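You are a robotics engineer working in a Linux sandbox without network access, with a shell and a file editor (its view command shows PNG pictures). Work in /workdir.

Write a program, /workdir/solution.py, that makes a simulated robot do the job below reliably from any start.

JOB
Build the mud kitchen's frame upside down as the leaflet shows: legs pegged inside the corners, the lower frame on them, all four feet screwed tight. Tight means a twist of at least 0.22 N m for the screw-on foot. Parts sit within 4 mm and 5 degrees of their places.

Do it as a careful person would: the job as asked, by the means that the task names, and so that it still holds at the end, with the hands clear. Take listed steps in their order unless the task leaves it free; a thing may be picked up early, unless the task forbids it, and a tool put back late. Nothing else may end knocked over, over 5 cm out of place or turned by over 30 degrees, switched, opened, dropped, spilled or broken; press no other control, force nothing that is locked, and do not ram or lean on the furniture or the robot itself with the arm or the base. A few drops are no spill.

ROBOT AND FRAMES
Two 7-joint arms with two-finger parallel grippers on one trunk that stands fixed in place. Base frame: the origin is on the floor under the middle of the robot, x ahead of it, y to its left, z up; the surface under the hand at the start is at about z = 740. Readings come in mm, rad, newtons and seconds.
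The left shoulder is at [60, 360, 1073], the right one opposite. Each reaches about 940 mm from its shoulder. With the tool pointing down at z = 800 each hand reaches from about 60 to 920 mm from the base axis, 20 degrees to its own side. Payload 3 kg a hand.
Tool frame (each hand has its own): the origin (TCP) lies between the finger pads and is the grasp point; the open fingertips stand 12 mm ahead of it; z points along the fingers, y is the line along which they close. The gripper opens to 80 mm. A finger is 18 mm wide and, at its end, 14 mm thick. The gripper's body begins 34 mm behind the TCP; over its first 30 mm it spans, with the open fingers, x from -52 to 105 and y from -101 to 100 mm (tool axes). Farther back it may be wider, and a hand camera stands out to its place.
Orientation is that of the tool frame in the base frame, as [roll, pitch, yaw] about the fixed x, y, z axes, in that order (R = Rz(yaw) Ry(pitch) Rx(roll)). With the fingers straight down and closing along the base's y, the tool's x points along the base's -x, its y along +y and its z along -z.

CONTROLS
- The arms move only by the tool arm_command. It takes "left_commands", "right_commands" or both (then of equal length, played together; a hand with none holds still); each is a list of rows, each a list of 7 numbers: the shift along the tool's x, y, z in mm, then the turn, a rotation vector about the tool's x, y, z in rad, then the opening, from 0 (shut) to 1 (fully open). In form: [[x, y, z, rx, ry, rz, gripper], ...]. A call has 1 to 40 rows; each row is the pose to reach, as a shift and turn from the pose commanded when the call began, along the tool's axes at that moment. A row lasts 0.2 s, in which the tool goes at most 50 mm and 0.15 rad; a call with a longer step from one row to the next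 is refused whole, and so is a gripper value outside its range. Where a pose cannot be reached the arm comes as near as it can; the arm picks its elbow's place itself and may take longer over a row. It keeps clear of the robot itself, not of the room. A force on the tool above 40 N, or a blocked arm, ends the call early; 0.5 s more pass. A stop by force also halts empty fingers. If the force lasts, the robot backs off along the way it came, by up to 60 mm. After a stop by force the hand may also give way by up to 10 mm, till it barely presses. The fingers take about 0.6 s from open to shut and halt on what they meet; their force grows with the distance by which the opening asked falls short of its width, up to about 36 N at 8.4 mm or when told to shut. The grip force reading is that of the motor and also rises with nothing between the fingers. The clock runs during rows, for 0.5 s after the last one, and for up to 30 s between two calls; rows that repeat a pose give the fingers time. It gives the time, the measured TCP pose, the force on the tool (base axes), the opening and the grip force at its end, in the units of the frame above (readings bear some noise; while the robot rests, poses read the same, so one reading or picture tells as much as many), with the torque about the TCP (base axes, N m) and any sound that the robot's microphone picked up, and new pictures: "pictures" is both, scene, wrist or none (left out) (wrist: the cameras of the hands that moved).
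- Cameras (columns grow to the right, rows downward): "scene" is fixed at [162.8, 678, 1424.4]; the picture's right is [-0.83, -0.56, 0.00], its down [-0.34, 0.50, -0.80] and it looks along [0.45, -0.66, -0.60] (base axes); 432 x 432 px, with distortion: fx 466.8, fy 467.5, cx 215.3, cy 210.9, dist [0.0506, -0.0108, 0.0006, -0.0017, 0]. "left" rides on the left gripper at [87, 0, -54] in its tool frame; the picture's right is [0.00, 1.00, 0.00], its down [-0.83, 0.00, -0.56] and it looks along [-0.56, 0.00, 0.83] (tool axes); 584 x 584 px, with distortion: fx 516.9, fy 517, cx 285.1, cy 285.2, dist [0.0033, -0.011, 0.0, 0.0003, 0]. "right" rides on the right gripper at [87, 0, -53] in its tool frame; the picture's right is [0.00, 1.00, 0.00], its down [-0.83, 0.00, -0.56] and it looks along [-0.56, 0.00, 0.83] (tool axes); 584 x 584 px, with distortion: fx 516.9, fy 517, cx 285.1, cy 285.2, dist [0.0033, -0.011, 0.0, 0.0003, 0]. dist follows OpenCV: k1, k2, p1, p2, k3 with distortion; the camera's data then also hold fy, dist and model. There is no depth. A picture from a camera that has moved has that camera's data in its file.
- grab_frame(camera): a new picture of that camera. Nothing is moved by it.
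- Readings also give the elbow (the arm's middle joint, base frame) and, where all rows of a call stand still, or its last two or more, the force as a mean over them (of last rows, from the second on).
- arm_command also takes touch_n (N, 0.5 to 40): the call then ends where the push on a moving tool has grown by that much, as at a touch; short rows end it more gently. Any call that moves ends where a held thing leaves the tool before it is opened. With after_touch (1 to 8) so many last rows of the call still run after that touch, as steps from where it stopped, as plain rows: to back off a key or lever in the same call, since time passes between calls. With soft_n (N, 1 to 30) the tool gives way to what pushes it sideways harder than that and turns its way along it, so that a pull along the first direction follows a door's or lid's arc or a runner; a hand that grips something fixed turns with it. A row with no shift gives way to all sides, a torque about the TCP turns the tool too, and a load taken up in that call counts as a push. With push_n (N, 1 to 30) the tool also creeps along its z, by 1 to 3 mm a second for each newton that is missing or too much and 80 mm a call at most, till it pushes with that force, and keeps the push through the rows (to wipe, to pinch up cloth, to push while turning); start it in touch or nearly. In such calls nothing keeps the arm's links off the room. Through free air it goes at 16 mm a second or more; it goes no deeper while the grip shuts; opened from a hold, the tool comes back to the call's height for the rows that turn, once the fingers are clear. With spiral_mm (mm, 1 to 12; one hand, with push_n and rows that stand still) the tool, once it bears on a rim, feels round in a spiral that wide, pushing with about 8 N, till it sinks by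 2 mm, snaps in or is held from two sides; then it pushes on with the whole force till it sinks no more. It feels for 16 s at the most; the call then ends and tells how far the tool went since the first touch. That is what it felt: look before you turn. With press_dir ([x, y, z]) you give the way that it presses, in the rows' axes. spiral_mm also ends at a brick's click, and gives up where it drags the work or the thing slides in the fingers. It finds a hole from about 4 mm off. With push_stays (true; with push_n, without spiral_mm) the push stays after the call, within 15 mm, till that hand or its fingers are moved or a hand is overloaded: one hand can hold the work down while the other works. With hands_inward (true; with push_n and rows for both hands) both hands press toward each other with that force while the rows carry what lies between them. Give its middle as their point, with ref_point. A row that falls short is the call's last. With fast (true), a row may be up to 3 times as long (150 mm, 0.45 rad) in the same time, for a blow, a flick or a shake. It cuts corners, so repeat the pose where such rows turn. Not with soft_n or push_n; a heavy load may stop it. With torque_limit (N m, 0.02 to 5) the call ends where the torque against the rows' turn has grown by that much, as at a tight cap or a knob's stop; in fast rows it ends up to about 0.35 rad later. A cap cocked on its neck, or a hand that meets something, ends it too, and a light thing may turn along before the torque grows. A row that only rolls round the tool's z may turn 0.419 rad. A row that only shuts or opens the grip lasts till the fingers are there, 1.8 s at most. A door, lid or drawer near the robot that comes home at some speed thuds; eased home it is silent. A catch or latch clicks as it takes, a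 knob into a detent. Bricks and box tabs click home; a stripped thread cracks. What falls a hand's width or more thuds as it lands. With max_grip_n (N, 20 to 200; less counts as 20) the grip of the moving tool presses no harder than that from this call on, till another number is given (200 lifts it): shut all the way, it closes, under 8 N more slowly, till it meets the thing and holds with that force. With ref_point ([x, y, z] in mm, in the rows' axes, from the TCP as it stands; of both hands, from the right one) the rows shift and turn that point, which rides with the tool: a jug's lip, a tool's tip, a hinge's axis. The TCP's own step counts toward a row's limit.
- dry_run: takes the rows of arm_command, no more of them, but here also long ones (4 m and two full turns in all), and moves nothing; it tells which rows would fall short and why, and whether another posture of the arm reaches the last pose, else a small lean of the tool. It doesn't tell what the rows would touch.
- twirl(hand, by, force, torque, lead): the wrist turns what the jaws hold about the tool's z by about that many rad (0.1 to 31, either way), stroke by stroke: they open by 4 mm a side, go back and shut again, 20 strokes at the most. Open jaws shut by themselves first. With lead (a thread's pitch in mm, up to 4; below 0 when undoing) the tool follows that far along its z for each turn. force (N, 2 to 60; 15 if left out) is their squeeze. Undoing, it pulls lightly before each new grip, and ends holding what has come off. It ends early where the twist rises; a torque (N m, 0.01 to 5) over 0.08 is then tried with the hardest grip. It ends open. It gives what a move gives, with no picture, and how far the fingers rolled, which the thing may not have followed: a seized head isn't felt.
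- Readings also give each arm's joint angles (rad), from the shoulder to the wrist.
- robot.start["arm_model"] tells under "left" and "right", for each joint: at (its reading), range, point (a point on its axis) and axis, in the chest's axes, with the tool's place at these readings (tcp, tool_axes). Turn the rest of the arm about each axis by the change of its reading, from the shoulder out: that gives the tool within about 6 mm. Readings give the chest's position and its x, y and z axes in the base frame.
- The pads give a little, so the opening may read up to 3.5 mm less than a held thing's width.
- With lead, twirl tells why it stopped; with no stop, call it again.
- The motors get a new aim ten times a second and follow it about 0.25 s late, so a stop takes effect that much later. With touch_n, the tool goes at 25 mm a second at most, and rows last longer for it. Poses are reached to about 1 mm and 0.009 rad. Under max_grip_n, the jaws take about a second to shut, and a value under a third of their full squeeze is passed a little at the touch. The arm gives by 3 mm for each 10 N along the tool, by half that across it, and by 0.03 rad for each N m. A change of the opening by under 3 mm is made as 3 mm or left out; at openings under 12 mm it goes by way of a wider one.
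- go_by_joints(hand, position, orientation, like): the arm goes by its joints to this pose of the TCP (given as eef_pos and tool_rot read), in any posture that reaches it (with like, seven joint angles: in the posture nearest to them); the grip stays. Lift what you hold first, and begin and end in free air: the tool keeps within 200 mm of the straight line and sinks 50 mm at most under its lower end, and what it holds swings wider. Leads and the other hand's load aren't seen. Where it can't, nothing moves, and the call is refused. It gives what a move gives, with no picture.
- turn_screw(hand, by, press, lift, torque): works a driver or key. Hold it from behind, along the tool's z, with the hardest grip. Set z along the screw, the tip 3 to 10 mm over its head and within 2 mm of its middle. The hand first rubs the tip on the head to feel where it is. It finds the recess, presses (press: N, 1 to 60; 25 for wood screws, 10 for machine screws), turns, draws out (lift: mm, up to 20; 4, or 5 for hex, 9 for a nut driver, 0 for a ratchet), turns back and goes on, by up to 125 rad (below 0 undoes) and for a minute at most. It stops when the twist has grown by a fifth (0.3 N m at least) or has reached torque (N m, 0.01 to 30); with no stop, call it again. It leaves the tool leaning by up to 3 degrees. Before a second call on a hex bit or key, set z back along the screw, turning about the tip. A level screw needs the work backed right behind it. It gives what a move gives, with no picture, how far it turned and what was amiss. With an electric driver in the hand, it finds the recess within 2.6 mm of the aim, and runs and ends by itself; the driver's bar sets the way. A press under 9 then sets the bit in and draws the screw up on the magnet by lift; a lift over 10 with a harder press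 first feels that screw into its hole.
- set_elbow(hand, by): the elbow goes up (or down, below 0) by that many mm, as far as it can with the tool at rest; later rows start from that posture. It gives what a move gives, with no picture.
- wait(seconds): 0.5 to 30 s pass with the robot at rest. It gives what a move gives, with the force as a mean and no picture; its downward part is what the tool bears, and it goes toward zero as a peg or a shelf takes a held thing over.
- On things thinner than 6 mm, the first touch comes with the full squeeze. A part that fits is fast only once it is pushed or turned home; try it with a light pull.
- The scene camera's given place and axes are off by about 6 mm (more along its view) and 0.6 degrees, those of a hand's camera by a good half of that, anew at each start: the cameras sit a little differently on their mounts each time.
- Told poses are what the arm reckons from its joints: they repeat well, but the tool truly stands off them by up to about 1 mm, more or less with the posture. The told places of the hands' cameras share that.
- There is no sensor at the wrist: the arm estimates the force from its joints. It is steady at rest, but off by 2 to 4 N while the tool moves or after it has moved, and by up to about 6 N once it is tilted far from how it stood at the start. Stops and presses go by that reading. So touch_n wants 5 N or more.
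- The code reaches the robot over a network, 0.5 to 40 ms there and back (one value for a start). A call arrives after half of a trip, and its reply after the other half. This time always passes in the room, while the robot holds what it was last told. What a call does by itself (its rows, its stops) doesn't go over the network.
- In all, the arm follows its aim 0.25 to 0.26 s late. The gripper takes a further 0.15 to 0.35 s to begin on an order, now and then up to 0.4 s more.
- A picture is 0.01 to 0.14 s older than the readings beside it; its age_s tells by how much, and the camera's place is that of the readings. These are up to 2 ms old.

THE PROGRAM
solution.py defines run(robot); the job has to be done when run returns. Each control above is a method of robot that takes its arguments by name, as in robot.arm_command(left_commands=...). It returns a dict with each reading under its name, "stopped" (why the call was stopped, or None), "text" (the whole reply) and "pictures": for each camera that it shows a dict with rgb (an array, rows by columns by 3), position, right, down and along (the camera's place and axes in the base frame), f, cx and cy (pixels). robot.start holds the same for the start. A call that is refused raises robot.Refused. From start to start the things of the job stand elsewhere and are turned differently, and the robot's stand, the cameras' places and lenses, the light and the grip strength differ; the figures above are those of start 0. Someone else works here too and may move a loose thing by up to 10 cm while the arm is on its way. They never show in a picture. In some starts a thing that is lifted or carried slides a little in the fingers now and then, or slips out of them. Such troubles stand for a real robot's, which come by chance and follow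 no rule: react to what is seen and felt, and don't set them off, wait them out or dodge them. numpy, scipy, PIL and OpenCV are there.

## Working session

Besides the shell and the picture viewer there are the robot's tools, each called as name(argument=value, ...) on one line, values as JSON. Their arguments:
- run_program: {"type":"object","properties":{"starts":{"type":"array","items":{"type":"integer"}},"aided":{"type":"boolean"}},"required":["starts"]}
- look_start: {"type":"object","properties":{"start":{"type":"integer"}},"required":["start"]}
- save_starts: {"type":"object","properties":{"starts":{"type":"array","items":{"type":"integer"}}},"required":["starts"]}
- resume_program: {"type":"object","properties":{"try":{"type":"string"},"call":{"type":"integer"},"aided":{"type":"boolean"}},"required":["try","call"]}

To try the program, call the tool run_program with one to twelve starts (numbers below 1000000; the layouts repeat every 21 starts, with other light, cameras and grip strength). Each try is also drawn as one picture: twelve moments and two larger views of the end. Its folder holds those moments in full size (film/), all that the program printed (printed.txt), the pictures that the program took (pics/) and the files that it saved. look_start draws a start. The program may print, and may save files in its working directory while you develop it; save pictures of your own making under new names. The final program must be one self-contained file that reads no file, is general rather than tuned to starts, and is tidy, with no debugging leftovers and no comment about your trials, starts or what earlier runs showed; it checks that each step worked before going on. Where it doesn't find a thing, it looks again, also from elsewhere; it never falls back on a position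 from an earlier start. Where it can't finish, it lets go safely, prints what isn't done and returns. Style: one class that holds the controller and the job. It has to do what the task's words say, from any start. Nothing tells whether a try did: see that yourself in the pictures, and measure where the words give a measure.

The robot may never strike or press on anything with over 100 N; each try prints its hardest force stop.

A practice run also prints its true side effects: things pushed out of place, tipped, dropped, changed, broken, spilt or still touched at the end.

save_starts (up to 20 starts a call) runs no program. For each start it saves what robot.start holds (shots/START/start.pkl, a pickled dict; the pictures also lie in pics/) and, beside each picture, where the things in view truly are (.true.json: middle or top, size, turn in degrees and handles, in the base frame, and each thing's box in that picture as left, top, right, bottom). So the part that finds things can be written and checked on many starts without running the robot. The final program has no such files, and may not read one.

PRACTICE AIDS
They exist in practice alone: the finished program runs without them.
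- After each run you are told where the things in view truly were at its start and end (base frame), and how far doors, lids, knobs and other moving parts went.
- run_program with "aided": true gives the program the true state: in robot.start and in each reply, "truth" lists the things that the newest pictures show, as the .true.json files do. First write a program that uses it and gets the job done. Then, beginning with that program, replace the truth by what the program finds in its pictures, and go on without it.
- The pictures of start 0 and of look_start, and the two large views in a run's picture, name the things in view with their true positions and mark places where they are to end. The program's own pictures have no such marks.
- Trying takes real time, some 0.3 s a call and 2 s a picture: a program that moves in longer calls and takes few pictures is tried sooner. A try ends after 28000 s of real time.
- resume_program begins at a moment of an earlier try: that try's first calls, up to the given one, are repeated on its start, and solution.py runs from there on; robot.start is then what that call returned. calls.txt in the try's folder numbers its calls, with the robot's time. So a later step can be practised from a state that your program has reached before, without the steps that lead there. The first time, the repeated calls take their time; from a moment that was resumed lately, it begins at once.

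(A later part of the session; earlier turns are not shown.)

```bash
cd /workdir; cat src/00_head.py src/10_motion.py
```

```text
"""Builds the mud kitchen's frame upside down: legs, pegs, long rails, short rails, feet.

Lengths are in mm and angles in rad. A pose is a place p and a rotation matrix R in the base frame.
Parts are found in the hand cameras' pictures by colour, and measured by fitting their edges.
"""
import contextlib
import functools
import itertools
from types import SimpleNamespace

import cv2
import numpy as np
from scipy import ndimage
from scipy.optimize import linear_sum_assignment
from scipy.spatial.transform import Rotation

HANDS = ('left', 'right')
SENSE = {'left': -1, 'right': 1}
X, Y, Z = np.eye(3)
DOWN = np.diag([-1.0, 1.0, -1.0])
DEG = np.pi / 180
NOTHING = np.zeros((0, 5, 3))

TABLE = 740.0
FRAME_TOP, FRAME_FLOOR = 66.0, 10.0
SOCKET_X, SOCKET_Y = 148.5, 88.5
LEG_WOOD, LEG_TIP, LEG_HOLE = 170.0, 199.0, 30.0
PEG_HEAD, PEG_SHAFT = 27.3, 56.0
FOOT_HEIGHT, THREAD_PITCH = 20.3, 1.25
RAIL_LEVEL, RAIL_GRIP = 189.0, 61.0
FRAME_LIFT = 32.0
RAIL_HALF = {'long rail': SOCKET_X + 15, 'short rail': SOCKET_Y + 15}

UPPER_ARM, FOREARM, FOREARM_BEND, WRIST_OFFSET, HAND_LENGTH = 326.6, 392.8, 0.2116, 88.0, 207.0
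SPANS = 250.0, UPPER_ARM + FOREARM - 8


class Record(SimpleNamespace):
    """Named values. Two records are equal only if they are the same one."""

    __eq__, __ne__, __hash__ = object.__eq__, object.__ne__, object.__hash__


def turn(vector):
    return Rotation.from_rotvec(vector).as_matrix()


def turn_of(R):
    return Rotation.from_matrix(R).as_rotvec()


def unit(v):
    return v / np.maximum(np.linalg.norm(v, axis=-1, keepdims=True), 1e-9)


def wrap(angle, period=2 * np.pi):
    return (angle + period / 2) % period - period / 2


def heading(v):
    return np.arctan2(v[1], v[0])


def first_of(plans):
    return next(filter(None, plans), None)


def points_on(lines):
    """Points spread along each of the lines, which are given by their ends."""
    return lines[:, :1] + (lines[:, 1:] - lines[:, :1]) * np.linspace(0.1, 0.9, 8)[:, None]


def pose_in(outer, p, R):
    """Poses given in the frame of something, in the base frame."""
    return outer.p + p @ outer.R.T, outer.R @ R


def aim(yaw, tilt=0.0):
    """The tool pointing down, turned by yaw, with its tip swung by tilt away from its camera."""
    return turn(Z * yaw) @ turn(-Y * tilt) @ DOWN


def prism(outline, low, high, axis=2, smooth=False):
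    """A convex solid: a counter-clockwise outline drawn out along an axis."""
    outline = np.asarray(outline, float)
    count = len(outline)
    corners = np.vstack([np.c_[outline, np.full(count, end)] for end in (low, high)])
    along = np.roll(outline, -1, 0) - outline
    normals = np.vstack([unit(np.c_[along[:, 1], -along[:, 0], np.zeros(count)]), -Z, Z])
    corners, normals = np.roll(corners, axis + 1, 1), np.roll(normals, axis + 1, 1)
    return Record(corners=corners, normals=normals, offsets=(corners @ normals.T).max(0), smooth=smooth)


def box(xs, ys, zs):
    (x0, x1), (y0, y1) = sorted(xs), sorted(ys)
    return prism([(x0, y0), (x1, y0), (x1, y1), (x0, y1)], *sorted(zs))


def rod(radius, low, high, axis=2, sides=16):
    angles = (np.arange(sides) + 0.5) * 2 * np.pi / sides
    outline = np.c_[np.cos(angles), np.sin(angles)] * radius / (np.cos(np.pi / sides) if sides < 16 else 0.99)
    return prism(outline, low, high, axis, smooth=sides >= 16)


def depth_in(solids, points):
    """How deep each point lies in the solids; below zero outside them."""
    return np.max([(s.offsets - points @ s.normals.T).min(-1) for s in solids], 0)


def blocks_of(solids):
    """The solids' bounding blocks. A block is 5 rows: its three axes, its middle and its half sizes."""
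    bounds = [(s.corners.min(0), s.corners.max(0)) for s in solids]
    return np.array([np.vstack([np.eye(3), (low + high) / 2, (high - low) / 2]) for low, high in bounds])


def blocks_at(blocks, p, R):
    """The blocks carried to one pose or to many."""
    moved = blocks[:, :4] @ np.swapaxes(R, -1, -2)[..., None, :, :]
    moved[..., 3, :] += p[..., None, :]
    return np.concatenate([moved, np.broadcast_to(blocks[:, 4:], moved[..., :1, :].shape)], -2)


def gaps(moving, fixed, far=60.0):
    """For each set of moving blocks, how near it comes to the fixed ones; below zero if they overlap."""
    if len(moving) > 150:
        return np.concatenate([gaps(moving[i:i + 150], fixed, far) for i in range(0, len(moving), 150)])
    offset = fixed[:, 3] - moving[:, :, None, 3]
    spans = [(np.abs(b[..., :3, :]) * b[..., 4, :, None]).sum(-2) for b in (moving, fixed)]
    i, j, k = np.nonzero((np.abs(offset) - spans[0][:, :, None] - spans[1]).max(-1) < far)
    a, b = moving[i, j], fixed[k]
    crossed = np.cross(a[:, :3, None], b[:, None, :3]).reshape(-1, 9, 3)
    axes = np.concatenate([a[:, :3], b[:, :3], unit(crossed)], 1)
    extent = sum((np.abs(axes @ c[:, :3].transpose(0, 2, 1)) * c[:, None, 4]).sum(2) for c in (a, b))
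    apart = np.abs((axes * offset[i, j, k][:, None]).sum(2)) - extent
    apart[np.linalg.norm(axes, axis=2) < 0.5] = -np.inf
    result = np.full(len(moving), far)
    np.minimum.at(result, i, apart.max(1))
    return result


def shape(solids, holes=(), step=5.0):
    """The solids with sample points on their outer edges and on the rims of their holes."""
    samples = []
    for solid in solids:
        count = len(solid.corners) // 2
        for i in range(count):
            j = (i + 1) % count
            edges = [(i, j, i, count), (count + i, count + j, i, count + 1)]
            if not solid.smooth:
                edges.append((j, count + j, i, j))
            for a, b, first, second in edges:
                a, b = solid.corners[a], solid.corners[b]
                pieces = max(2, round(np.linalg.norm(b - a) / step))
                for t in (np.arange(pieces) + 0.5) / pieces:
                    samples.append([a + t * (b - a), unit(b - a), solid.normals[first], solid.normals[second]])
    samples = np.array(samples)
    points, _, first, second = samples.transpose(1, 0, 2)
    covered = [depth_in(solids, points + 0.4 * first * a + 0.4 * second * b) > 0 for a, b in ((1, -1), (-1, 1))]
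    samples = list(samples[~np.any(covered, 0)])
    for centre, normal, radius in holes:
        across = np.roll(normal, 1)
        for angle in np.arange(12) * np.pi / 6:
            spoke = turn(normal * angle) @ across
            samples.append([centre + radius * spoke, np.cross(normal, spoke), normal, normal])
    corners = np.vstack([s.corners for s in solids])
    return Record(solids=solids, holes=holes, samples=np.array(samples), blocks=blocks_of(solids),
                  corners=corners, bounds=box(*zip(corners.min(0), corners.max(0))))


def part_shapes():
    signs = list(itertools.product((1, -1), repeat=2))
    walls = (FRAME_FLOOR, FRAME_TOP)
    frame = [box((-180, 180), (-120, 120), (0, FRAME_FLOOR)), box((-8, 8), (-104, 104), walls)]
    for s in (1, -1):
        frame += [box((-180, 180), (104 * s, 120 * s), walls), box((164 * s, 180 * s), (-104, 104), walls)]
    for s, t in signs:
        frame += [box((119 * s, 164 * s), (59 * t, 73 * t), walls), box((119 * s, 133 * s), (73 * t, 104 * t), walls)]
    peg_holes = [(np.array([180 * s, SOCKET_Y * t, FRAME_FLOOR + LEG_HOLE]), X * s, 4.8) for s, t in signs]
    shapes = {
        'frame': shape(frame, peg_holes, step=8.0),
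        'leg': shape([box((-15, 15), (-15, 15), (0, LEG_WOOD)), rod(4, LEG_WOOD, LEG_TIP)],
                     [(np.array([15 * s, 0, LEG_HOLE]), X * s, 4.8) for s in (1, -1)], step=4.0),
        'peg': shape([rod(10.62, -PEG_HEAD, 0, axis=0, sides=8), rod(4, 0, PEG_SHAFT - 4, axis=0),
                      rod(2, PEG_SHAFT - 0.5, PEG_SHAFT, axis=0)], step=2.5),
        'foot': shape([rod(16.9, 0, 17, sides=24), rod(15, 17, FOOT_HEIGHT, sides=24)]),
    }
    for kind, tongue in (('long rail', (-9, 0)), ('short rail', (0, 9))):
        half = RAIL_HALF[kind]
        solids = [box((31 - half, half - 31), (-15, 15), (-9, 9))]
        solids += [box((s * (half - 31), s * half), (-15, 15), tongue) for s in (1, -1)]
        holes = [(np.array([s * (half - 15), 0, z]), Z * t, 4.8) for s in (1, -1) for z, t in zip(tongue, (-1, 1))]
        shapes[kind] = shape(solids, holes, step=4.0)
    shapes['leaflet'] = shape([prism([(1, -95), (261, 55), (260, 57), (0, -93)], -210, 210, axis=1),
                               box((-93, 95), (-210, 210), (0, 1))], step=12.0)
    board = blocks_of([box((-5, 30), (-215, 215), (5, 310))])
    shapes['leaflet'].blocks = blocks_at(board, -95 * X, turn(Y * 30 * DEG))
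    return shapes


@functools.lru_cache(256)
def hand_solids(opening):
    """The two fingers and then the rest of the hand, in the tool frame."""
    half = opening / 2
    solids = [box((-9.5, 9.5), (s * half, s * (half + 15)), (-10, 12)) for s in (1, -1)]
    solids += [box((-11, 11), (s * half, s * (half + 27)), (-34, -10)) for s in (1, -1)]
    return solids + [box((-24, 24), (-101, 101), (-100, -34)), box((-53, -24), (-21, 21), (-85, -41)),
                     box((24, 100), (-17, 17), (-100, -47)), box((100, 113), (-17, 17), (-85, -53)),
                     box((-48, 48), (-92, 92), (-140, -100)), box((-50, 50), (-50, 50), (-300, -140))]


def grasp_group(points, yaws, tilts, rest=np.eye(3)):
    """Grasps from above, at these points, of a part that lies turned by rest: place, turn and tilt of each."""
    return [(point @ rest, rest.T @ aim(yaw * DEG, tilt * DEG), tilt)
            for point, yaw, tilt in itertools.product(np.array(points, float), yaws, tilts)]


def grasp_set(kind, widths, opening, fitting, fetching):
    """Tool poses in the part's frame: first those with which it can be fitted, then those that only fetch it.

    Widths are the part's along its own axes. Grasps in which the hand would meet the part are left out.
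    """
    points, turns, tilts = map(np.array, zip(*fitting, *fetching))
    fits = np.arange(len(points)) < len(fitting)
    kept = fits | (gaps(blocks_at(hand_blocks(opening)[4:], points, turns), SHAPES[kind].blocks) > 3)
    aside = np.abs(points[:, 0] if 'rail' in kind else points[:, 2] - points[0, 2])
    cost = 0.06 * aside + 12 * DEG * np.abs(tilts - tilts[0]) * fits
    return Record(widths=widths, opening=opening, p=points[kept], R=turns[kept], fits=fits[kept], cost=cost[kept])


def part_grasps():
    quarters, halves, all_round, slight = range(0, 360, 90), (0, 180), range(0, 360, 15), range(-45, 46, 15)
    grasps = {
        'frame': grasp_set('frame', (16, 16, 16), 50, grasp_group([(0, 0, 52)], (90, 270), [0]),
                           grasp_group([(0, 0, 54)], (90, 270), (-15, 15))),
        'leg': grasp_set('leg', (29.7, 29.7, 29.7), 50,
                         grasp_group([(0, 0, 168)], quarters, [0])
                         + grasp_group([(0, 0, 165)], quarters, (-30, -15, 15, 30)),
                         grasp_group([(0, 0, z) for z in (160, 135, 100, 60)], quarters, range(-150, 151, 15))),
        'peg': grasp_set('peg', (21, 21, 21), 42, grasp_group([(-15, 0, 4.5)], [0], (20, 14)),
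                         grasp_group([(-14, 0, 4.5)], halves, slight)),
        'foot': grasp_set('foot', (32.5, 32.5, 20), 50, grasp_group([(0, 0, 15.5)], all_round, [0]),
                          grasp_group([(0, 0, 15)], all_round, slight)
                          + grasp_group([(0, 0, -5)], all_round, [0], FLIPPED)
                          + grasp_group([(0, 0, 9)], all_round, (-90, -75, -60, 60, 75, 90))),
    }
    for kind, half in RAIL_HALF.items():
        inner, points = half - 15 - RAIL_GRIP, [(x, 0, 6) for x in np.linspace(42 - half, half - 42, 7)]
        grasps[kind] = grasp_set(kind, (29.6, 29.6, 17.7), 42,
                                 grasp_group([(-inner, 0, 6)], [0], [0]) + grasp_group([(inner, 0, 6)], [180], [0]),
                                 [grasp for rest in (UPRIGHT, FLIPPED, ON_SIDE, ON_SIDE.T)
                                  for grasp in grasp_group(points, halves, slight, rest)])
    return grasps


def frame_seats():
    """Where each part belongs, in the frame's axes, and by which turns it looks the same there."""
    seats = []
    for s in (1, -1):
        seats += [('long rail', (0, SOCKET_Y * s, RAIL_LEVEL), 0, 2),
                  ('short rail', (SOCKET_X * s, 0, RAIL_LEVEL), 90, 2)]
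        for y in (SOCKET_Y, -SOCKET_Y):
            seats += [('leg', (SOCKET_X * s, y, FRAME_FLOOR), 0, 2), ('foot', (SOCKET_X * s, y, RAIL_LEVEL + 9), 0, 4),
                      ('peg', (180 * s, y, FRAME_FLOOR + LEG_HOLE), 90 + 90 * s, 1)]
    return [Record(kind=kind, p=np.array(p, float), R=turn(Z * yaw * DEG), part=None, done=False, tries=0,
                   alike=turn(Z * np.arange(count)[:, None] * 2 * np.pi / count)) for kind, p, yaw, count in seats]


class Setback(Exception):
    """A step didn't work; the text tells how."""


@functools.lru_cache(256)
def hand_blocks(opening):
    return blocks_of(hand_solids(opening))


UPRIGHT, FLIPPED, ON_SIDE, ON_FACE = turn(np.array([(0, 0, 0), (180, 0, 0), (90, 0, 0), (0, 90, 0)]) * DEG)
SHAPES = part_shapes()
GRASPS = part_grasps()
BUILT = np.concatenate([blocks_of([SHAPES['frame'].bounds])]
                       + [blocks_at(SHAPES[seat.kind].blocks, seat.p, seat.R) for seat in frame_seats()])
UNKNOWN, GREEN, WOOD, RED, BLACK, PALE = range(6)
LOOKS = {'frame': [(box((-180, 180), (-120, 120), (0, FRAME_TOP)), WOOD)],
         'long rail': [(box((-163, 163), (-15, 15), (-9, 9)), WOOD)],
         'leg': [(SHAPES['leg'].solids[0], WOOD)],
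         'short rail': [(box((-103, 103), (-15, 15), (-9, 9)), WOOD)],
         'peg': [(SHAPES['peg'].solids[0], RED), (rod(5, 0, PEG_SHAFT, axis=0), WOOD)],
         'foot': [(rod(17, 0, FOOT_HEIGHT), BLACK)],
         'leaflet': [(box((-95, 95), (-210, 210), (0, 20)), None)]}
CELL, TOUCHING = 3.0, 9.0
WORKSPACE = (300, 1260), (-860, 860)
ORDER = ('leg', 'peg', 'long rail', 'short rail', 'foot')
COUNT = {'frame': 1, 'long rail': 2, 'leg': 4, 'short rail': 2, 'peg': 4, 'foot': 4}
RESTS = {'frame': [UPRIGHT], 'long rail': [UPRIGHT, FLIPPED, ON_SIDE], 'leg': [UPRIGHT, ON_SIDE],
         'short rail': [UPRIGHT, FLIPPED, ON_SIDE], 'peg': [UPRIGHT, turn(Y * 8 * DEG)], 'foot': [UPRIGHT, ON_SIDE]}
LYING = {'leg': [ON_FACE], 'long rail': RESTS['long rail'], 'short rail': RESTS['short rail']}
PERCHES = FRAME_FLOOR, 18.0, FRAME_TOP, RAIL_LEVEL + 9
ON_TABLE, ANYHOW = [5, 5, 0.1, 0.001, 0.001, 0.1], [6, 6, 6, 0.15, 0.15, 0.15]
WRIST_BLOCKS = blocks_of([box((-50, 90), (-54, 54), (-54, 54))])
FOREARM_BLOCKS = blocks_of([box((-130, 50), (30, 134), (-52, 52)), box((-270, -130), (-30, 115), (-56, 56)),
                            box((-440, -220), (-85, 85), (-60, 130))])

SURVEY = [(550, -50, 30), (350, 50, 30), (650, 50, 60), (550, 350, 60), (550, 450, -90), (650, 450, -60),
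          (650, 650, -30), (400, 600, -30)]
HOME_JOINTS = [0.0, -0.5, -0.5, 2.2, -0.25, 1.4, -0.9]
MEETING_PLACE = np.array([560, 0, 1120.0])
MEETING_TURNS = np.array([aim(toward * DEG, tilt * DEG) @ turn(Z * roll * DEG) for toward in range(0, 360, 30)
                          for tilt in (30, 45, 60, 75, 90) for roll in range(0, 360, 30)])
PRESS_TURNS = np.array([aim(yaw * DEG, tilt * DEG) for tilt in (0, 15, -15, 30, 42) for yaw in range(0, 360, 20)])
UNSEEN = blocks_of([box((380, 1200), (-800, 800), (TABLE, TABLE + 225))])
CAMERA_PLACE, CAMERA_AXIS = np.array([86.6, 0, -53.5]), np.array([-0.562, 0, 0.827])
IN_HAND = {'frame': [1, 2, 0.5, 0.005, 0.01, 0.01], 'leg': [2, 2, 1, 0.02, 0.02, 0.02],
           'peg': [0.01, 2, 0.01, 0.0001, 0.0001, 0.0001], 'foot': [2, 2, 0.05, 0.0005, 0.0005, 0.0001],
           'long rail': [1, 2, 0.3, 0.005, 0.02, 0.03], 'short rail': [1, 2, 0.3, 0.005, 0.02, 0.03]}
SLID = [4, 2, 4, 0.02, 0.1, 0.02]
PROBES = 2.2 * np.array([(0, 0, 0), (1, 0, 0), (-1, 0, 0), (0, 1, 0), (0, -1, 0), (1, 1, 0), (-1, -1, 0), (1, -1, 0),
                         (-1, 1, 0), (0, 2, 0), (0, -2, 0)])
PEG_PROBES = (0, 0), (2.5, 0), (-2.5, 0), (1.5, 2.5), (1.5, -2.5), (5, 0)
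LEAST_QUALITY = {'frame': 0.5, 'leg': 0.5, 'peg': 0.3, 'long rail': 0.25, 'short rail': 0.25, 'foot': 0.5}
STROKE, FOOT_TWIST = 5.3, 0.3
MOST_STEPS, MOST_SETBACKS, MOST_STALLS, MOST_TRIES = 120, 16, 5, 3


class Builder:
    """The controller and the job."""

    def __init__(self, robot):
        self.robot = robot
        self.now = robot.start
        self.arms = robot.start['arm_model']
        self.shoulder = {hand: np.add(self.arms[hand]['point'][0], robot.start['chest position']) for hand in HANDS}
        self.opening = {hand: self.width(hand) for hand in HANDS}
        self.mount = {hand: np.zeros(6) for hand in HANDS}
        self.bias = {hand: np.zeros(3) for hand in HANDS}
        self.held = {hand: None for hand in HANDS}
        self.table_tint = {}
        self.parts = []
        self.table_top = self.table_area = None
        self.frame = None
        self.seats = frame_seats()
        self.work_pose, self.sited = None, False
        self.failures = []
        self.unseen = UNSEEN
        self.attempt = None

    # ---------------------------------------------------------------- readings and plain moves

    def tool(self, hand):
        return (self.now[hand + '_eef_pos'] + self.bias[hand],
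                Rotation.from_euler('xyz', self.now[hand + '_tool_rot']).as_matrix())

    def width(self, hand):
        return float(self.now[hand + '_grip_width'])

    def force(self, hand):
        return np.array(self.now[hand + '_contact_force'])

    def take(self, reply):
        """Keeps a reply's readings, and lets what the hands hold ride along."""
        self.now = reply
        for hand, part in self.held.items():
            if part is not None:
                p, R = self.tool(hand)
                part.p, part.R = p + R @ part.in_hand[0], R @ part.in_hand[1]
        return reply['stopped']

    def rows(self, hand, places, turns):
        p, R = self.tool(hand)
        opening = np.full(len(places), np.clip(self.opening[hand] / 80, 0, 1))
        return np.c_[(places - p) @ R, turn_of(R.T @ turns), opening].tolist()

    def follow(self, hand, places, turns, **options):
        """Runs through the poses, one a row. Returns why the arm stopped early, if it did."""
        while len(places):
            swing = np.linalg.norm(turn_of(self.tool(hand)[1].T @ turns[:40]), axis=1)
            count = int(np.argmax(np.r_[swing, np.inf] > 2.9))
            rows = self.rows(hand, places[:count], turns[:count])
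            stopped = self.take(self.robot.arm_command(**{hand + '_commands': rows}, **options))
            if stopped:
                return stopped
            places, turns = places[count:], turns[count:]
        return None

    @staticmethod
    def line(start, end, step=42.0, spin=0.0):
        """Poses from start to end, at most step apart; spin is the part of the turn that is about the vertical."""
        (p0, R0), (p1, R1) = start, end
        rest = turn_of(R0.T @ turn(-Z * spin) @ R1)
        count = int(max(np.linalg.norm(p1 - p0) / step, (np.linalg.norm(rest) + abs(spin)) / 0.135)) + 1
        t = np.arange(1, count + 1)[:, None] / count
        return p0 + t * (p1 - p0), turn(t * spin * Z) @ R0 @ turn(t * rest)

    def move(self, hand, p, R=None, step=42.0, **options):
        here = self.tool(hand)
        return self.follow(hand, *self.line(here, (p, here[1] if R is None else R), step), **options)

    def shift(self, hand, by, step=42.0, **options):
        return self.move(hand, self.tool(hand)[0] + by, step=step, **options)

    def set_jaws(self, hand, opening, **options):
        self.opening[hand] = opening
        return self.shift(hand, np.zeros(3), **options)

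    def roll(self, hand, angle, lead=0.0):
        """Turns the tool about its own axis, and advances it by lead for each full turn."""
        count = int(abs(angle) / 0.41) + 1
        rows = [[0, 0, lead * part / (2 * np.pi), 0, 0, part, self.opening[hand] / 80]
                for part in (angle * (i + 1) / count for i in range(count))]
        return self.take(self.robot.arm_command(**{hand + '_commands': rows}))

    def wind_back(self, hand):
        """Rolls the wrist to where it has most of its turn before it."""
        self.roll(hand, self.twist_range(hand)[0] + 0.15 - SENSE[hand] * self.now[hand + '_joint angles'][6])

    # ---------------------------------------------------------------- reach and room

    def posture(self, hand, p, R):
        """The elbow-up posture at one pose or many. Its slack, in mm, is below zero where the arm can't do it."""
        shoulder = self.shoulder[hand]
        z = R[..., 2]
        flange = p - HAND_LENGTH * z
        forearm = (flange - shoulder) * (1, 1, 0)
        for _ in range(8):
            out = unit(forearm - z * (forearm * z).sum(-1, keepdims=True))
            wrist = flange - WRIST_OFFSET * out
            span = np.linalg.norm(wrist - shoulder, axis=-1, keepdims=True)
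            ahead = (wrist - shoulder) / span
            above = unit(Z - ahead * ahead[..., 2:])
            length = span.clip(200, UPPER_ARM + FOREARM)
            lift = np.arccos(np.clip((UPPER_ARM ** 2 + length ** 2 - FOREARM ** 2) / (2 * UPPER_ARM * length), -1, 1))
            elbow = shoulder + UPPER_ARM * (ahead * np.cos(lift) + above * np.sin(lift))
            dip = np.arcsin(UPPER_ARM * np.sin(lift) / FOREARM) - FOREARM_BEND
            forearm = ahead * np.cos(dip) - above * np.sin(dip)
        bend = np.arccos(np.clip((forearm * z).sum(-1), -1, 1))
        low, high = self.twist_range(hand)
        twist = np.arctan2((out * R[..., 1]).sum(-1), -(out * R[..., 0]).sum(-1))
        twist = wrap(twist - (low + high) / 2) + (low + high) / 2
        span = span[..., 0]
        slack = np.min([SPANS[1] - span, span - SPANS[0], 300 * (bend - 0.25),
                        300 * (twist - low - 0.12), 300 * (high - 0.12 - twist),
                        300 * ((unit(out * (1, 1, 0)) * ahead).sum(-1) - 0.2)], 0)
        return Record(slack=slack, span=span, twist=twist, forearm=forearm, wrist=wrist, out=out,
                      azimuth=np.arctan2(out[..., 1], out[..., 0]))

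    def within_reach(self, hand, p, R):
        """The place, shifted level toward or away from the shoulder as far as the arm's length asks."""
        span = self.posture(hand, p, R).span
        excess = span - np.clip(span, SPANS[0] + 5, SPANS[1] - 10)
        return p + unit((self.shoulder[hand] - p) * (1, 1, 0)) * 1.1 * excess

    def arm_blocks(self, hand, places, turns, opening):
        """The blocks that hand, wrist and forearm fill at these poses."""
        posture = self.posture(hand, places, turns)
        inward = np.cross(posture.out, turns[..., 2]) * SENSE[hand]
        blocks = [blocks_at(hand_blocks(round(opening)), places, turns)]
        for shape_blocks, along in ((WRIST_BLOCKS, posture.out), (FOREARM_BLOCKS, posture.forearm)):
            axes = np.stack([along, inward, np.cross(along, inward)], -1)
            blocks.append(blocks_at(shape_blocks, posture.wrist, axes))
        return np.concatenate(blocks, 1)

    def obstacles(self, without=(), parts=None):
        blocks = [blocks_at(SHAPES[part.kind].blocks, part.p, part.R)
                  for part in (self.parts if parts is None else parts) if part not in without]
        return np.concatenate(blocks + [NOTHING])

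    def room(self, hand, places, turns):
        """How clear the arm and its load stay of all else at each of these poses."""
        other = self.other(hand)
        fixed = self.obstacles(without=[self.held[hand]])
        p, R = self.tool(other)
        fixed = np.concatenate([fixed, self.unseen, self.arm_blocks(other, p[None], R[None], self.width(other))[0]])
        moving = self.arm_blocks(hand, places, turns, max(self.width(hand), self.opening[hand]))
        part = self.held[hand]
        if part is not None:
            load = blocks_at(SHAPES[part.kind].blocks, places + turns @ part.in_hand[0], turns @ part.in_hand[1])
            moving = np.concatenate([moving, load], 1)
        return np.minimum(gaps(moving, fixed), self.headroom(moving))

    @staticmethod
    def headroom(blocks):
        """How far each set of blocks stays above the table."""
        return (blocks[..., 3, 2] - (np.abs(blocks[..., :3, 2]) * blocks[..., 4, :]).sum(-1)).min(-1) - TABLE

    @staticmethod
    def other(hand):
        return HANDS[1 - HANDS.index(hand)]

    def twist_range(self, hand):
        return np.sort(np.multiply(self.arms[hand]['range'][6], SENSE[hand]))

    def upright(self, hand, p, twist):
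        """The tool pointing down, as near to the place as the arm reaches, with the wrist rolled so."""
        p = self.within_reach(hand, p, DOWN)
        return p, turn(Z * (self.posture(hand, p, DOWN).twist - twist)) @ DOWN

    def detours(self, hand, start, goal):
        """Lists of poses that lead from start to goal, the low and direct ones first."""
        yield [start, goal]
        ends, low = (start, goal), max(start[0][2], goal[0][2])
        twists = np.clip([self.posture(hand, *end).twist for end in ends], *(self.twist_range(hand) + (0.5, -0.5)))
        for by_hub, height in itertools.product((False, True), np.r_[low, low + 8, low + 30:1220:30]):
            hub = [self.upright(hand, np.array([500, -250 * SENSE[hand], height]), twist) for twist in twists] * by_hub
            first, last = ((self.within_reach(hand, np.r_[p[:2], height], R), R) for p, R in ends)
            yield [start, first, *hub, last, goal]
            if max(R[2, 2] for _, R in ends) > -0.99:
                rise, fall = ((np.r_[p[:2], min(height, p[2] + 30)], R) for p, R in ends)
                first, last = (self.upright(hand, np.r_[p[:2], height], twist) for (p, _), twist in zip(ends, twists))
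                yield [start, rise, first, *hub, last, fall, goal]

    def route(self, hand, goal):
        """The poses of a clear way from here to the goal, or None. Only near its ends may it be tight."""
        def poses(stops, step):
            pieces = [self.line(a, b, step, self.spin(hand, a, b)) for a, b in zip(stops, stops[1:])]
            return [np.concatenate(x) for x in zip(*pieces)]

        start, narrow = self.tool(hand), None
        ends = np.array([start[0], goal[0]]), np.array([start[1], goal[1]])
        near_ends = np.minimum(self.room(hand, *ends) - 1, 6)
        slack = min(0, self.posture(hand, *ends).slack.min()) - 4
        for stops in self.detours(hand, start, goal):
            places, turns = poses(stops, 12.0)
            if self.posture(hand, places, turns).slack.min() > slack:
                needed = np.min([room + 0.25 * np.linalg.norm((places - p)[:, :2], axis=1)
                                 + 25 * np.linalg.norm(turn_of(R.T @ turns), axis=1)
                                 for room, p, R in zip(near_ends, *ends)], 0)
                room = self.room(hand, places, turns)
                if np.all(room > np.minimum(needed, 22)):
                    return poses(stops, 42.0)
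                if narrow is None and np.all(room > np.minimum(needed, 9)):
                    narrow = poses(stops, 25.0)
        return narrow

    def spin(self, hand, start, end):
        """The turn about the vertical from start to end, the way round that the wrist allows."""
        a, b = self.posture(hand, *start), self.posture(hand, *end)
        expected = b.azimuth - a.azimuth - (b.twist - a.twist)
        *_, sine, cosine = Rotation.from_matrix(end[1] @ start[1].T).as_quat()
        return expected + wrap(2 * np.arctan2(sine, cosine) - expected)

    def travel(self, hand, p, R):
        """Goes through free air to the pose. Tells whether it got there."""
        way = self.route(hand, (p, R))
        if way is None or self.follow(hand, *way):
            return False
        here, facing = self.tool(hand)
        return np.linalg.norm(here - p) < 10 and np.linalg.norm(turn_of(facing.T @ R)) < 0.06

    def look(self, hand):
        """Takes a picture, and brings the hand's readings into line with the camera's told place."""
        view = self.make_view(hand, self.robot.grab_frame(camera=hand)['pictures'][hand])
        p, R = self.tool(hand)
        self.bias[hand] += 0.25 * (view.told_p - p - R @ CAMERA_PLACE)
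        return view
```

```bash
cd /workdir; cat src/60_job.py
```

```text
    # ---------------------------------------------------------------- fitting the parts

    def see_frame(self, view):
        """Measures the frame's place anew."""
        seated = [seat.part for seat in self.seats if seat.part]
        held = [part for part in self.held.values() if part]
        before = self.frame.p, self.frame.R
        for reaches, play in ((8, 5, 3, 2), 3), ((24, 16, 10, 6, 3, 2), 10):
            self.frame.p, self.frame.R = before
            self.fit([self.frame], [view], [[play, play, 0.1, 0.0005, 0.0005, play / 300]], reaches,
                     seated + held + self.loose('leg'))
            self.settle()
            if self.frame.quality > 0.6:
                return
        if self.frame.quality < 0.45:
            raise Setback("the frame isn't where it was")

    def turn_at(self, hand, seat, rises=(0, 60)):
        """Of the turns in which the held part fills its seat, the one that suits the arm best; in the frame's axes."""
        def comfort(R):
            poses = [self.tool_for(hand, *pose_in(self.frame, seat.p + rise * Z, R)) for rise in rises]
            postures = [self.posture(hand, *pose) for pose in poses]
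            return min(min(posture.slack, 30) - abs(posture.twist) for posture in postures)
        return max(seat.R @ seat.alike, key=comfort)

    def fit_leg(self, hand, seat):
        """Leans the leg, feels its low corner into a corner of the socket, and stands it up on the way down."""
        leg, R = self.held[hand], self.turn_at(hand, seat)

        def leaning(corner, lean, inset, height):
            tilt = turn(np.cross(Z, corner) * lean * DEG)
            low = seat.p * (1, 1, 0) + corner * (15.5 - inset) + (FRAME_TOP + height) * Z
            return pose_in(self.frame, low - tilt @ corner * 15, tilt @ R)

        def comfort(corner):
            p, facing = self.tool_for(hand, *leaning(corner, 12, 4.5, 22))
            return min(self.posture(hand, p, facing).slack, 60) + min(self.room(hand, p[None], facing[None])[0], 15)

        for corner in sorted((np.array([x, y, 0]) for x in (1, -1) for y in (1, -1)), key=comfort, reverse=True)[:3]:
            self.see_frame(self.bring(hand, *leaning(corner, 12, 4.5, 22)))
            self.carry(hand, [leaning(corner, 12, 4.5, 4)], 20)
            steps = (12, 4.5, -3.3), (12, -5, -3.3), (12, -5, -7), (8, -4, -9), (4, -3, -12), (0, -1, -18)
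            self.carry(hand, [leaning(corner, *step) for step in steps], 4, touch_n=12)
            for _ in range(3):
                self.carry(hand, [leaning(corner, 0, 0.5, -59)], 5, touch_n=8)
                if leg.p[2] < TABLE + FRAME_FLOOR + 4:
                    self.let_go(hand, 70)
                    return
                if leg.p[2] > TABLE + FRAME_TOP - 8:
                    break
            self.shift(hand, (TABLE + FRAME_TOP + 22 - leg.p[2]) * Z, step=10)
        raise Setback("the leg doesn't go into its socket")

    def fit_peg(self, hand, seat):
        """Feels the peg's tip into its hole, slides it most of the way in and lets go."""
        peg, inward = self.held[hand], seat.R[:, 0]

        def out_by(gap, up=0.0, side=0.0):
            return pose_in(self.frame, seat.p - gap * inward + (0, side, up), seat.R)

        def gap():
            return (out_by(0)[0] - peg.p) @ self.frame.R @ inward

        for offset in PEG_PROBES:
            self.see_frame(self.bring(hand, *out_by(PEG_SHAFT + 16, up=70)))
            self.carry(hand, [out_by(PEG_SHAFT + 16, *offset)], 30)
            self.carry(hand, [out_by(PEG_SHAFT + 5, *offset)], 10)
            self.carry(hand, [out_by(PEG_SHAFT - 10, *offset)], 3, touch_n=6)
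            self.see_frame(self.check_load(hand))
            if peg.R[:, 0] @ self.frame.R @ inward < np.cos(7 * DEG):
                raise Setback('the peg has turned in the fingers')
            if gap() < PEG_SHAFT - 5:
                break
            self.carry(hand, [out_by(PEG_SHAFT + 16, *offset)], 10)
        else:
            raise Setback("the peg doesn't find its hole")
        for _ in range(3):
            if not self.carry(hand, [out_by(13)], 4, touch_n=6):
                break
        self.set_jaws(hand, GRASPS['peg'].opening)
        self.held[hand] = None
        self.shift(hand, self.frame.R @ inward * -42, step=20)

    def push_peg(self, hand, seat):
        """Pushes the peg home with the shut fingers."""
        inward, R = self.frame.R @ seat.R[:, 0], self.frame.R @ seat.R @ aim(0, 20 * DEG)
        home = pose_in(self.frame, seat.p + 8 * Z, seat.R)[0] - (PEG_HEAD + 13) * inward
        self.opening[hand] = 0
        self.go(hand, home - 45 * inward, R)
        self.move(hand, home - 18 * inward, R, step=6)
        self.move(hand, home + 3 * inward, R, step=3, touch_n=15)
        self.shift(hand, -30 * inward, step=15)

    def fit_rail(self, hand, seat):
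        """Sets the rail, sloping a little, first on the stud under the camera and then on the far one."""
        rail, half = self.held[hand], RAIL_HALF[seat.kind] - 15
        middle, level = pose_in(self.frame, seat.p, self.turn_at(hand, seat))
        end = np.sign(rail.in_hand[1][0, 0])
        near, far = (np.array([side * end * half, 0, -9 * (seat.kind == 'long rail')]) for side in (1, -1))
        sloping = level @ turn(Y * end * 10 / (2 * half))

        def set_on(hole, point):
            return point - sloping @ hole, sloping

        def engages(hole, tip):
            self.carry(hand, [set_on(hole, tip + 4 * Z)], 10)
            miss = (tip - rail.p - rail.R @ hole) * (1, 1, 0)
            if np.linalg.norm(miss) > 0.6:
                self.shift(hand, miss)
            self.shift(hand, (tip - rail.p - rail.R @ hole - 7 * Z) * Z, step=3, touch_n=6)
            self.check_load(hand)
            return (rail.p + rail.R @ hole - tip)[2] < -3.5

        tip = middle + level @ (end * half, 0, FRAME_FLOOR + LEG_TIP - RAIL_LEVEL)
        for probe in PROBES[[0, 0, 1, 2, 3, 4]]:
            tip = self.stud_tip(self.bring(hand, *set_on(near, tip + level @ (end * 22, 30, 22))), tip)
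            self.carry(hand, [set_on(near, tip + 12 * Z)], 20)
            if engages(near, tip + level @ probe):
                break
            self.shift(hand, 25 * Z, step=10)
        else:
            raise Setback(f"the {rail.kind} doesn't find the first stud")
        if not any(engages(far, tip + level @ (probe - 2 * end * half * X)) for probe in PROBES):
            raise Setback(f"the {rail.kind} doesn't find the second stud")
        self.carry(hand, [(rail.p - 4 * Z, level)], 4, touch_n=7)
        height = self.tool(hand)[0][2] + middle[2] - rail.p[2] - 1
        if not any(self.rub_down(hand, seat, height, reach) for reach in (1.8, 3.5, 5.5)):
            raise Setback(f"the {rail.kind} doesn't go all the way down")
        self.let_go(hand)

    def rub_down(self, hand, seat, height, reach):
        """Presses a rail down, working its shoulders past the other rails' edges. Tells whether it got that low."""
        start = self.tool(hand)[0]
        along, outward = self.frame.R @ seat.R[:, 0], self.frame.R @ unit(seat.p * (1, 1, 0))
        for side in (0, 1, -1, 0) if seat.kind == 'short rail' else (0, 0):
            place = (start + reach * side * along + abs(side) * outward)[:2]
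            self.move(hand, np.r_[place, max(height, self.tool(hand)[0][2] - 2)], step=2)
            self.move(hand, np.r_[place, height], step=3, touch_n=7)
        return self.tool(hand)[0][2] < height + 3

    def fit_foot(self, hand, seat):
        """Turns the foot onto its stud till a light pull shows that the thread has it, and runs it well down."""
        foot = self.held[hand]
        tip = pose_in(self.frame, seat.p * (1, 1, 0) + (FRAME_FLOOR + LEG_TIP) * Z, seat.R)[0]
        facing = self.upright(hand, tip + 15 * Z, self.twist_range(hand)[0] + 0.8)[1]
        R = turn(Z * heading(facing @ foot.in_hand[1][:, 0]))

        def catches(point):
            self.carry(hand, [(point + 12 * Z, turn(Z * heading(foot.R[:, 0])))], 25)
            self.wind_back(hand)
            wound = turn(Z * heading(foot.R[:, 0]))
            self.carry(hand, [(point + 3 * Z, wound)], 10)
            unloaded = self.force(hand)
            self.carry(hand, [(point - 7 * Z, wound)], 2, touch_n=5)
            self.shift(hand, -1.2 * Z)
            self.roll(hand, STROKE, THREAD_PITCH)
            self.shift(hand, 9 * Z, step=3)
            if (unloaded - self.force(hand))[2] > 5.5:
                self.shift(hand, -7.5 * Z, step=3)
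                return True
            self.wind_back(hand)
            return False

        for probes in PROBES[:1], PROBES[:5], PROBES:
            tip = self.stud_tip(self.bring(hand, tip + 22 * Z - 45 * facing[:, 0], R), tip)
            if any(catches(tip + facing @ probe) for probe in probes):
                break
            self.shift(hand, 20 * Z, step=10)
        else:
            raise Setback("the foot doesn't catch on its stud")
        self.held[hand], seat.part = None, foot
        for _ in range(5):
            self.set_jaws(hand, 45)
            self.wind_back(hand)
            self.grip_foot(hand, 20)
            self.roll(hand, STROKE, THREAD_PITCH)
        self.set_jaws(hand, 45)

    def grip_foot(self, hand, force):
        self.set_jaws(hand, 0, max_grip_n=force)
        if abs(self.width(hand) - GRASPS['foot'].widths[0]) > 4:
            raise Setback("the foot isn't on its stud")

    def twist(self, hand):
        """Turns the tool a short step in the tightening direction, and returns the twist that it then bears."""
        self.roll(hand, 0.04)
        return self.now[hand + '_ft_torque'][2]

    def snug(self, hand):
        """Turns the foot with the hardest grip, and returns the highest twist that it bore for some steps on end."""
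        self.set_jaws(hand, 50)
        self.wind_back(hand)
        idle = np.mean([self.twist(hand) for _ in range(5)])
        self.grip_foot(hand, 200)
        readings, borne = [self.twist(hand) for _ in range(3)], 0.0
        while len(readings) < 18 and borne < FOOT_TWIST + 0.12:
            readings.append(self.twist(hand))
            borne = max(borne, np.mean(readings[-4:]) - idle)
        self.set_jaws(hand, 50)
        return borne

    def tighten(self, hand, seat):
        """Turns the foot on till it is measured to bear the twist asked for, and lifts the hand off."""
        p = pose_in(self.frame, seat.p + 16 * Z, seat.R)[0]
        if np.linalg.norm(self.tool(hand)[0] - p) > 20:
            p = p + self.inspect(hand, seat) * (1, 1, 0)
            self.opening[hand] = 50
            self.go(hand, *self.upright(hand, p + 40 * Z, 0))
            self.move(hand, p, step=8, touch_n=10)
        for _ in range(3):
            self.wind_back(hand)
            self.grip_foot(hand, 200)
            self.take(self.robot.twirl(hand=hand, by=12.0, lead=THREAD_PITCH, force=20, torque=FOOT_TWIST))
            if tight := self.snug(hand) > FOOT_TWIST:
                break
        self.shift(hand, 50 * Z, step=25)
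        if not tight:
            raise Setback("the foot doesn't get tight")

    def inspect(self, hand, seat):
        """Looks at a fitted part, and returns how far it is off its place."""
        p, R = pose_in(self.frame, seat.p, seat.R)
        self.opening[hand] = 80
        target = p + (120 if seat.kind == 'leg' else 0) * Z
        view = self.look_at(hand, target, 280, (-30, -20) if seat.kind == 'peg' else (0, -15, 10))
        self.see_frame(view)
        p, R = pose_in(self.frame, seat.p, seat.R)
        outs = (0, 6, 13, 25) if seat.kind == 'peg' else (0,)
        tries = [Record(kind=seat.kind, p=p - out * R[:, 0], R=R) for out in outs]
        for tried in tries:
            self.fit([tried], [view], [[3, 3, 3, 0.02, 0.02, 0.02]], (8, 5, 3, 2),
                     [part for part in self.parts if part is not seat.part])
        best = max(tries, key=lambda tried: tried.quality)
        if best.quality < LEAST_QUALITY[seat.kind]:
            raise Setback(f"the {seat.kind} isn't in its place")
        return best.p - p

    def finish(self, seat):
        """Brings a part that sits in its seat all the way home, and checks that it is."""
        seat.tries += 1
        if seat.kind == 'peg':
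            self.push_peg(seat.hand, seat)
        if seat.kind == 'foot':
            self.tighten(seat.hand, seat)
        offset = self.inspect(seat.hand, seat)
        seat.done = seat.kind != 'peg' or offset @ self.frame.R @ seat.R[:, 0] > -2.2

    # ---------------------------------------------------------------- the job

    def next_righting(self, kind):
        """How to deal with a fallen part that is of this kind or in the frame's way; None if there is nothing to do."""
        fallen = [part for part in self.loose(kind) + self.in_the_way(self.work_pose) if self.astray(part)]
        pairs = self.outlook() if fallen else []
        return first_of(self.retrieval(pair.part, pair.hands) for pair in pairs if pair.part in fallen)

    def fit_next(self, kind):
        pairs = self.pairings(kind, self.frame)
        if not pairs:
            raise Setback(f'a {kind} is missing')
        ready = [pair for pair in pairs if pair.way]
        if not ready:
            plan = (first_of(self.parking(pair.part, pair.hands) for pair in pairs)
                    or first_of(self.retrieval(pair.part, pair.hands) for pair in pairs))
            if not plan:
                raise Setback(f'no {kind} can be taken')
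            self.relocate(plan)
            return
        pair = max(ready, key=lambda pair: pair.part.p[0] if kind == 'leg' else pair.way.ease)
        hand, seat = pair.way.hand, pair.seat
        if 'rail' in kind:
            middle = pose_in(self.frame, seat.p, seat.R)[0]
            self.see_frame(self.look_at(hand, middle, 300, (-10, -25, 5)))
        self.pick(pair.part, pair.way)
        seat.hand, seat.tries = hand, 0
        {'leg': self.fit_leg, 'peg': self.fit_peg, 'foot': self.fit_foot}.get(kind, self.fit_rail)(hand, seat)
        seat.part = pair.part
        self.settle()

    def next_step(self):
        """Does what comes next. Tells whether there was anything left to do."""
        unfinished = [seat for seat in self.seats if seat.part and not seat.done and seat.tries < MOST_TRIES]
        kinds = [kind for kind in ORDER if self.open_seats(kind)]
        if unfinished:
            self.finish(unfinished[0])
        elif not kinds:
            return False
        elif plan := self.next_righting(kinds[0]):
            self.relocate(plan)
        elif not self.sited:
            self.choose_work_pose()
        elif plan := kinds[0] == 'leg' and self.next_clearing():
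            self.relocate(plan)
        elif self.work_pose is not self.frame:
            raise Setback("the frame's way can't be cleared")
        else:
            self.fit_next(kinds[0])
        return True
```

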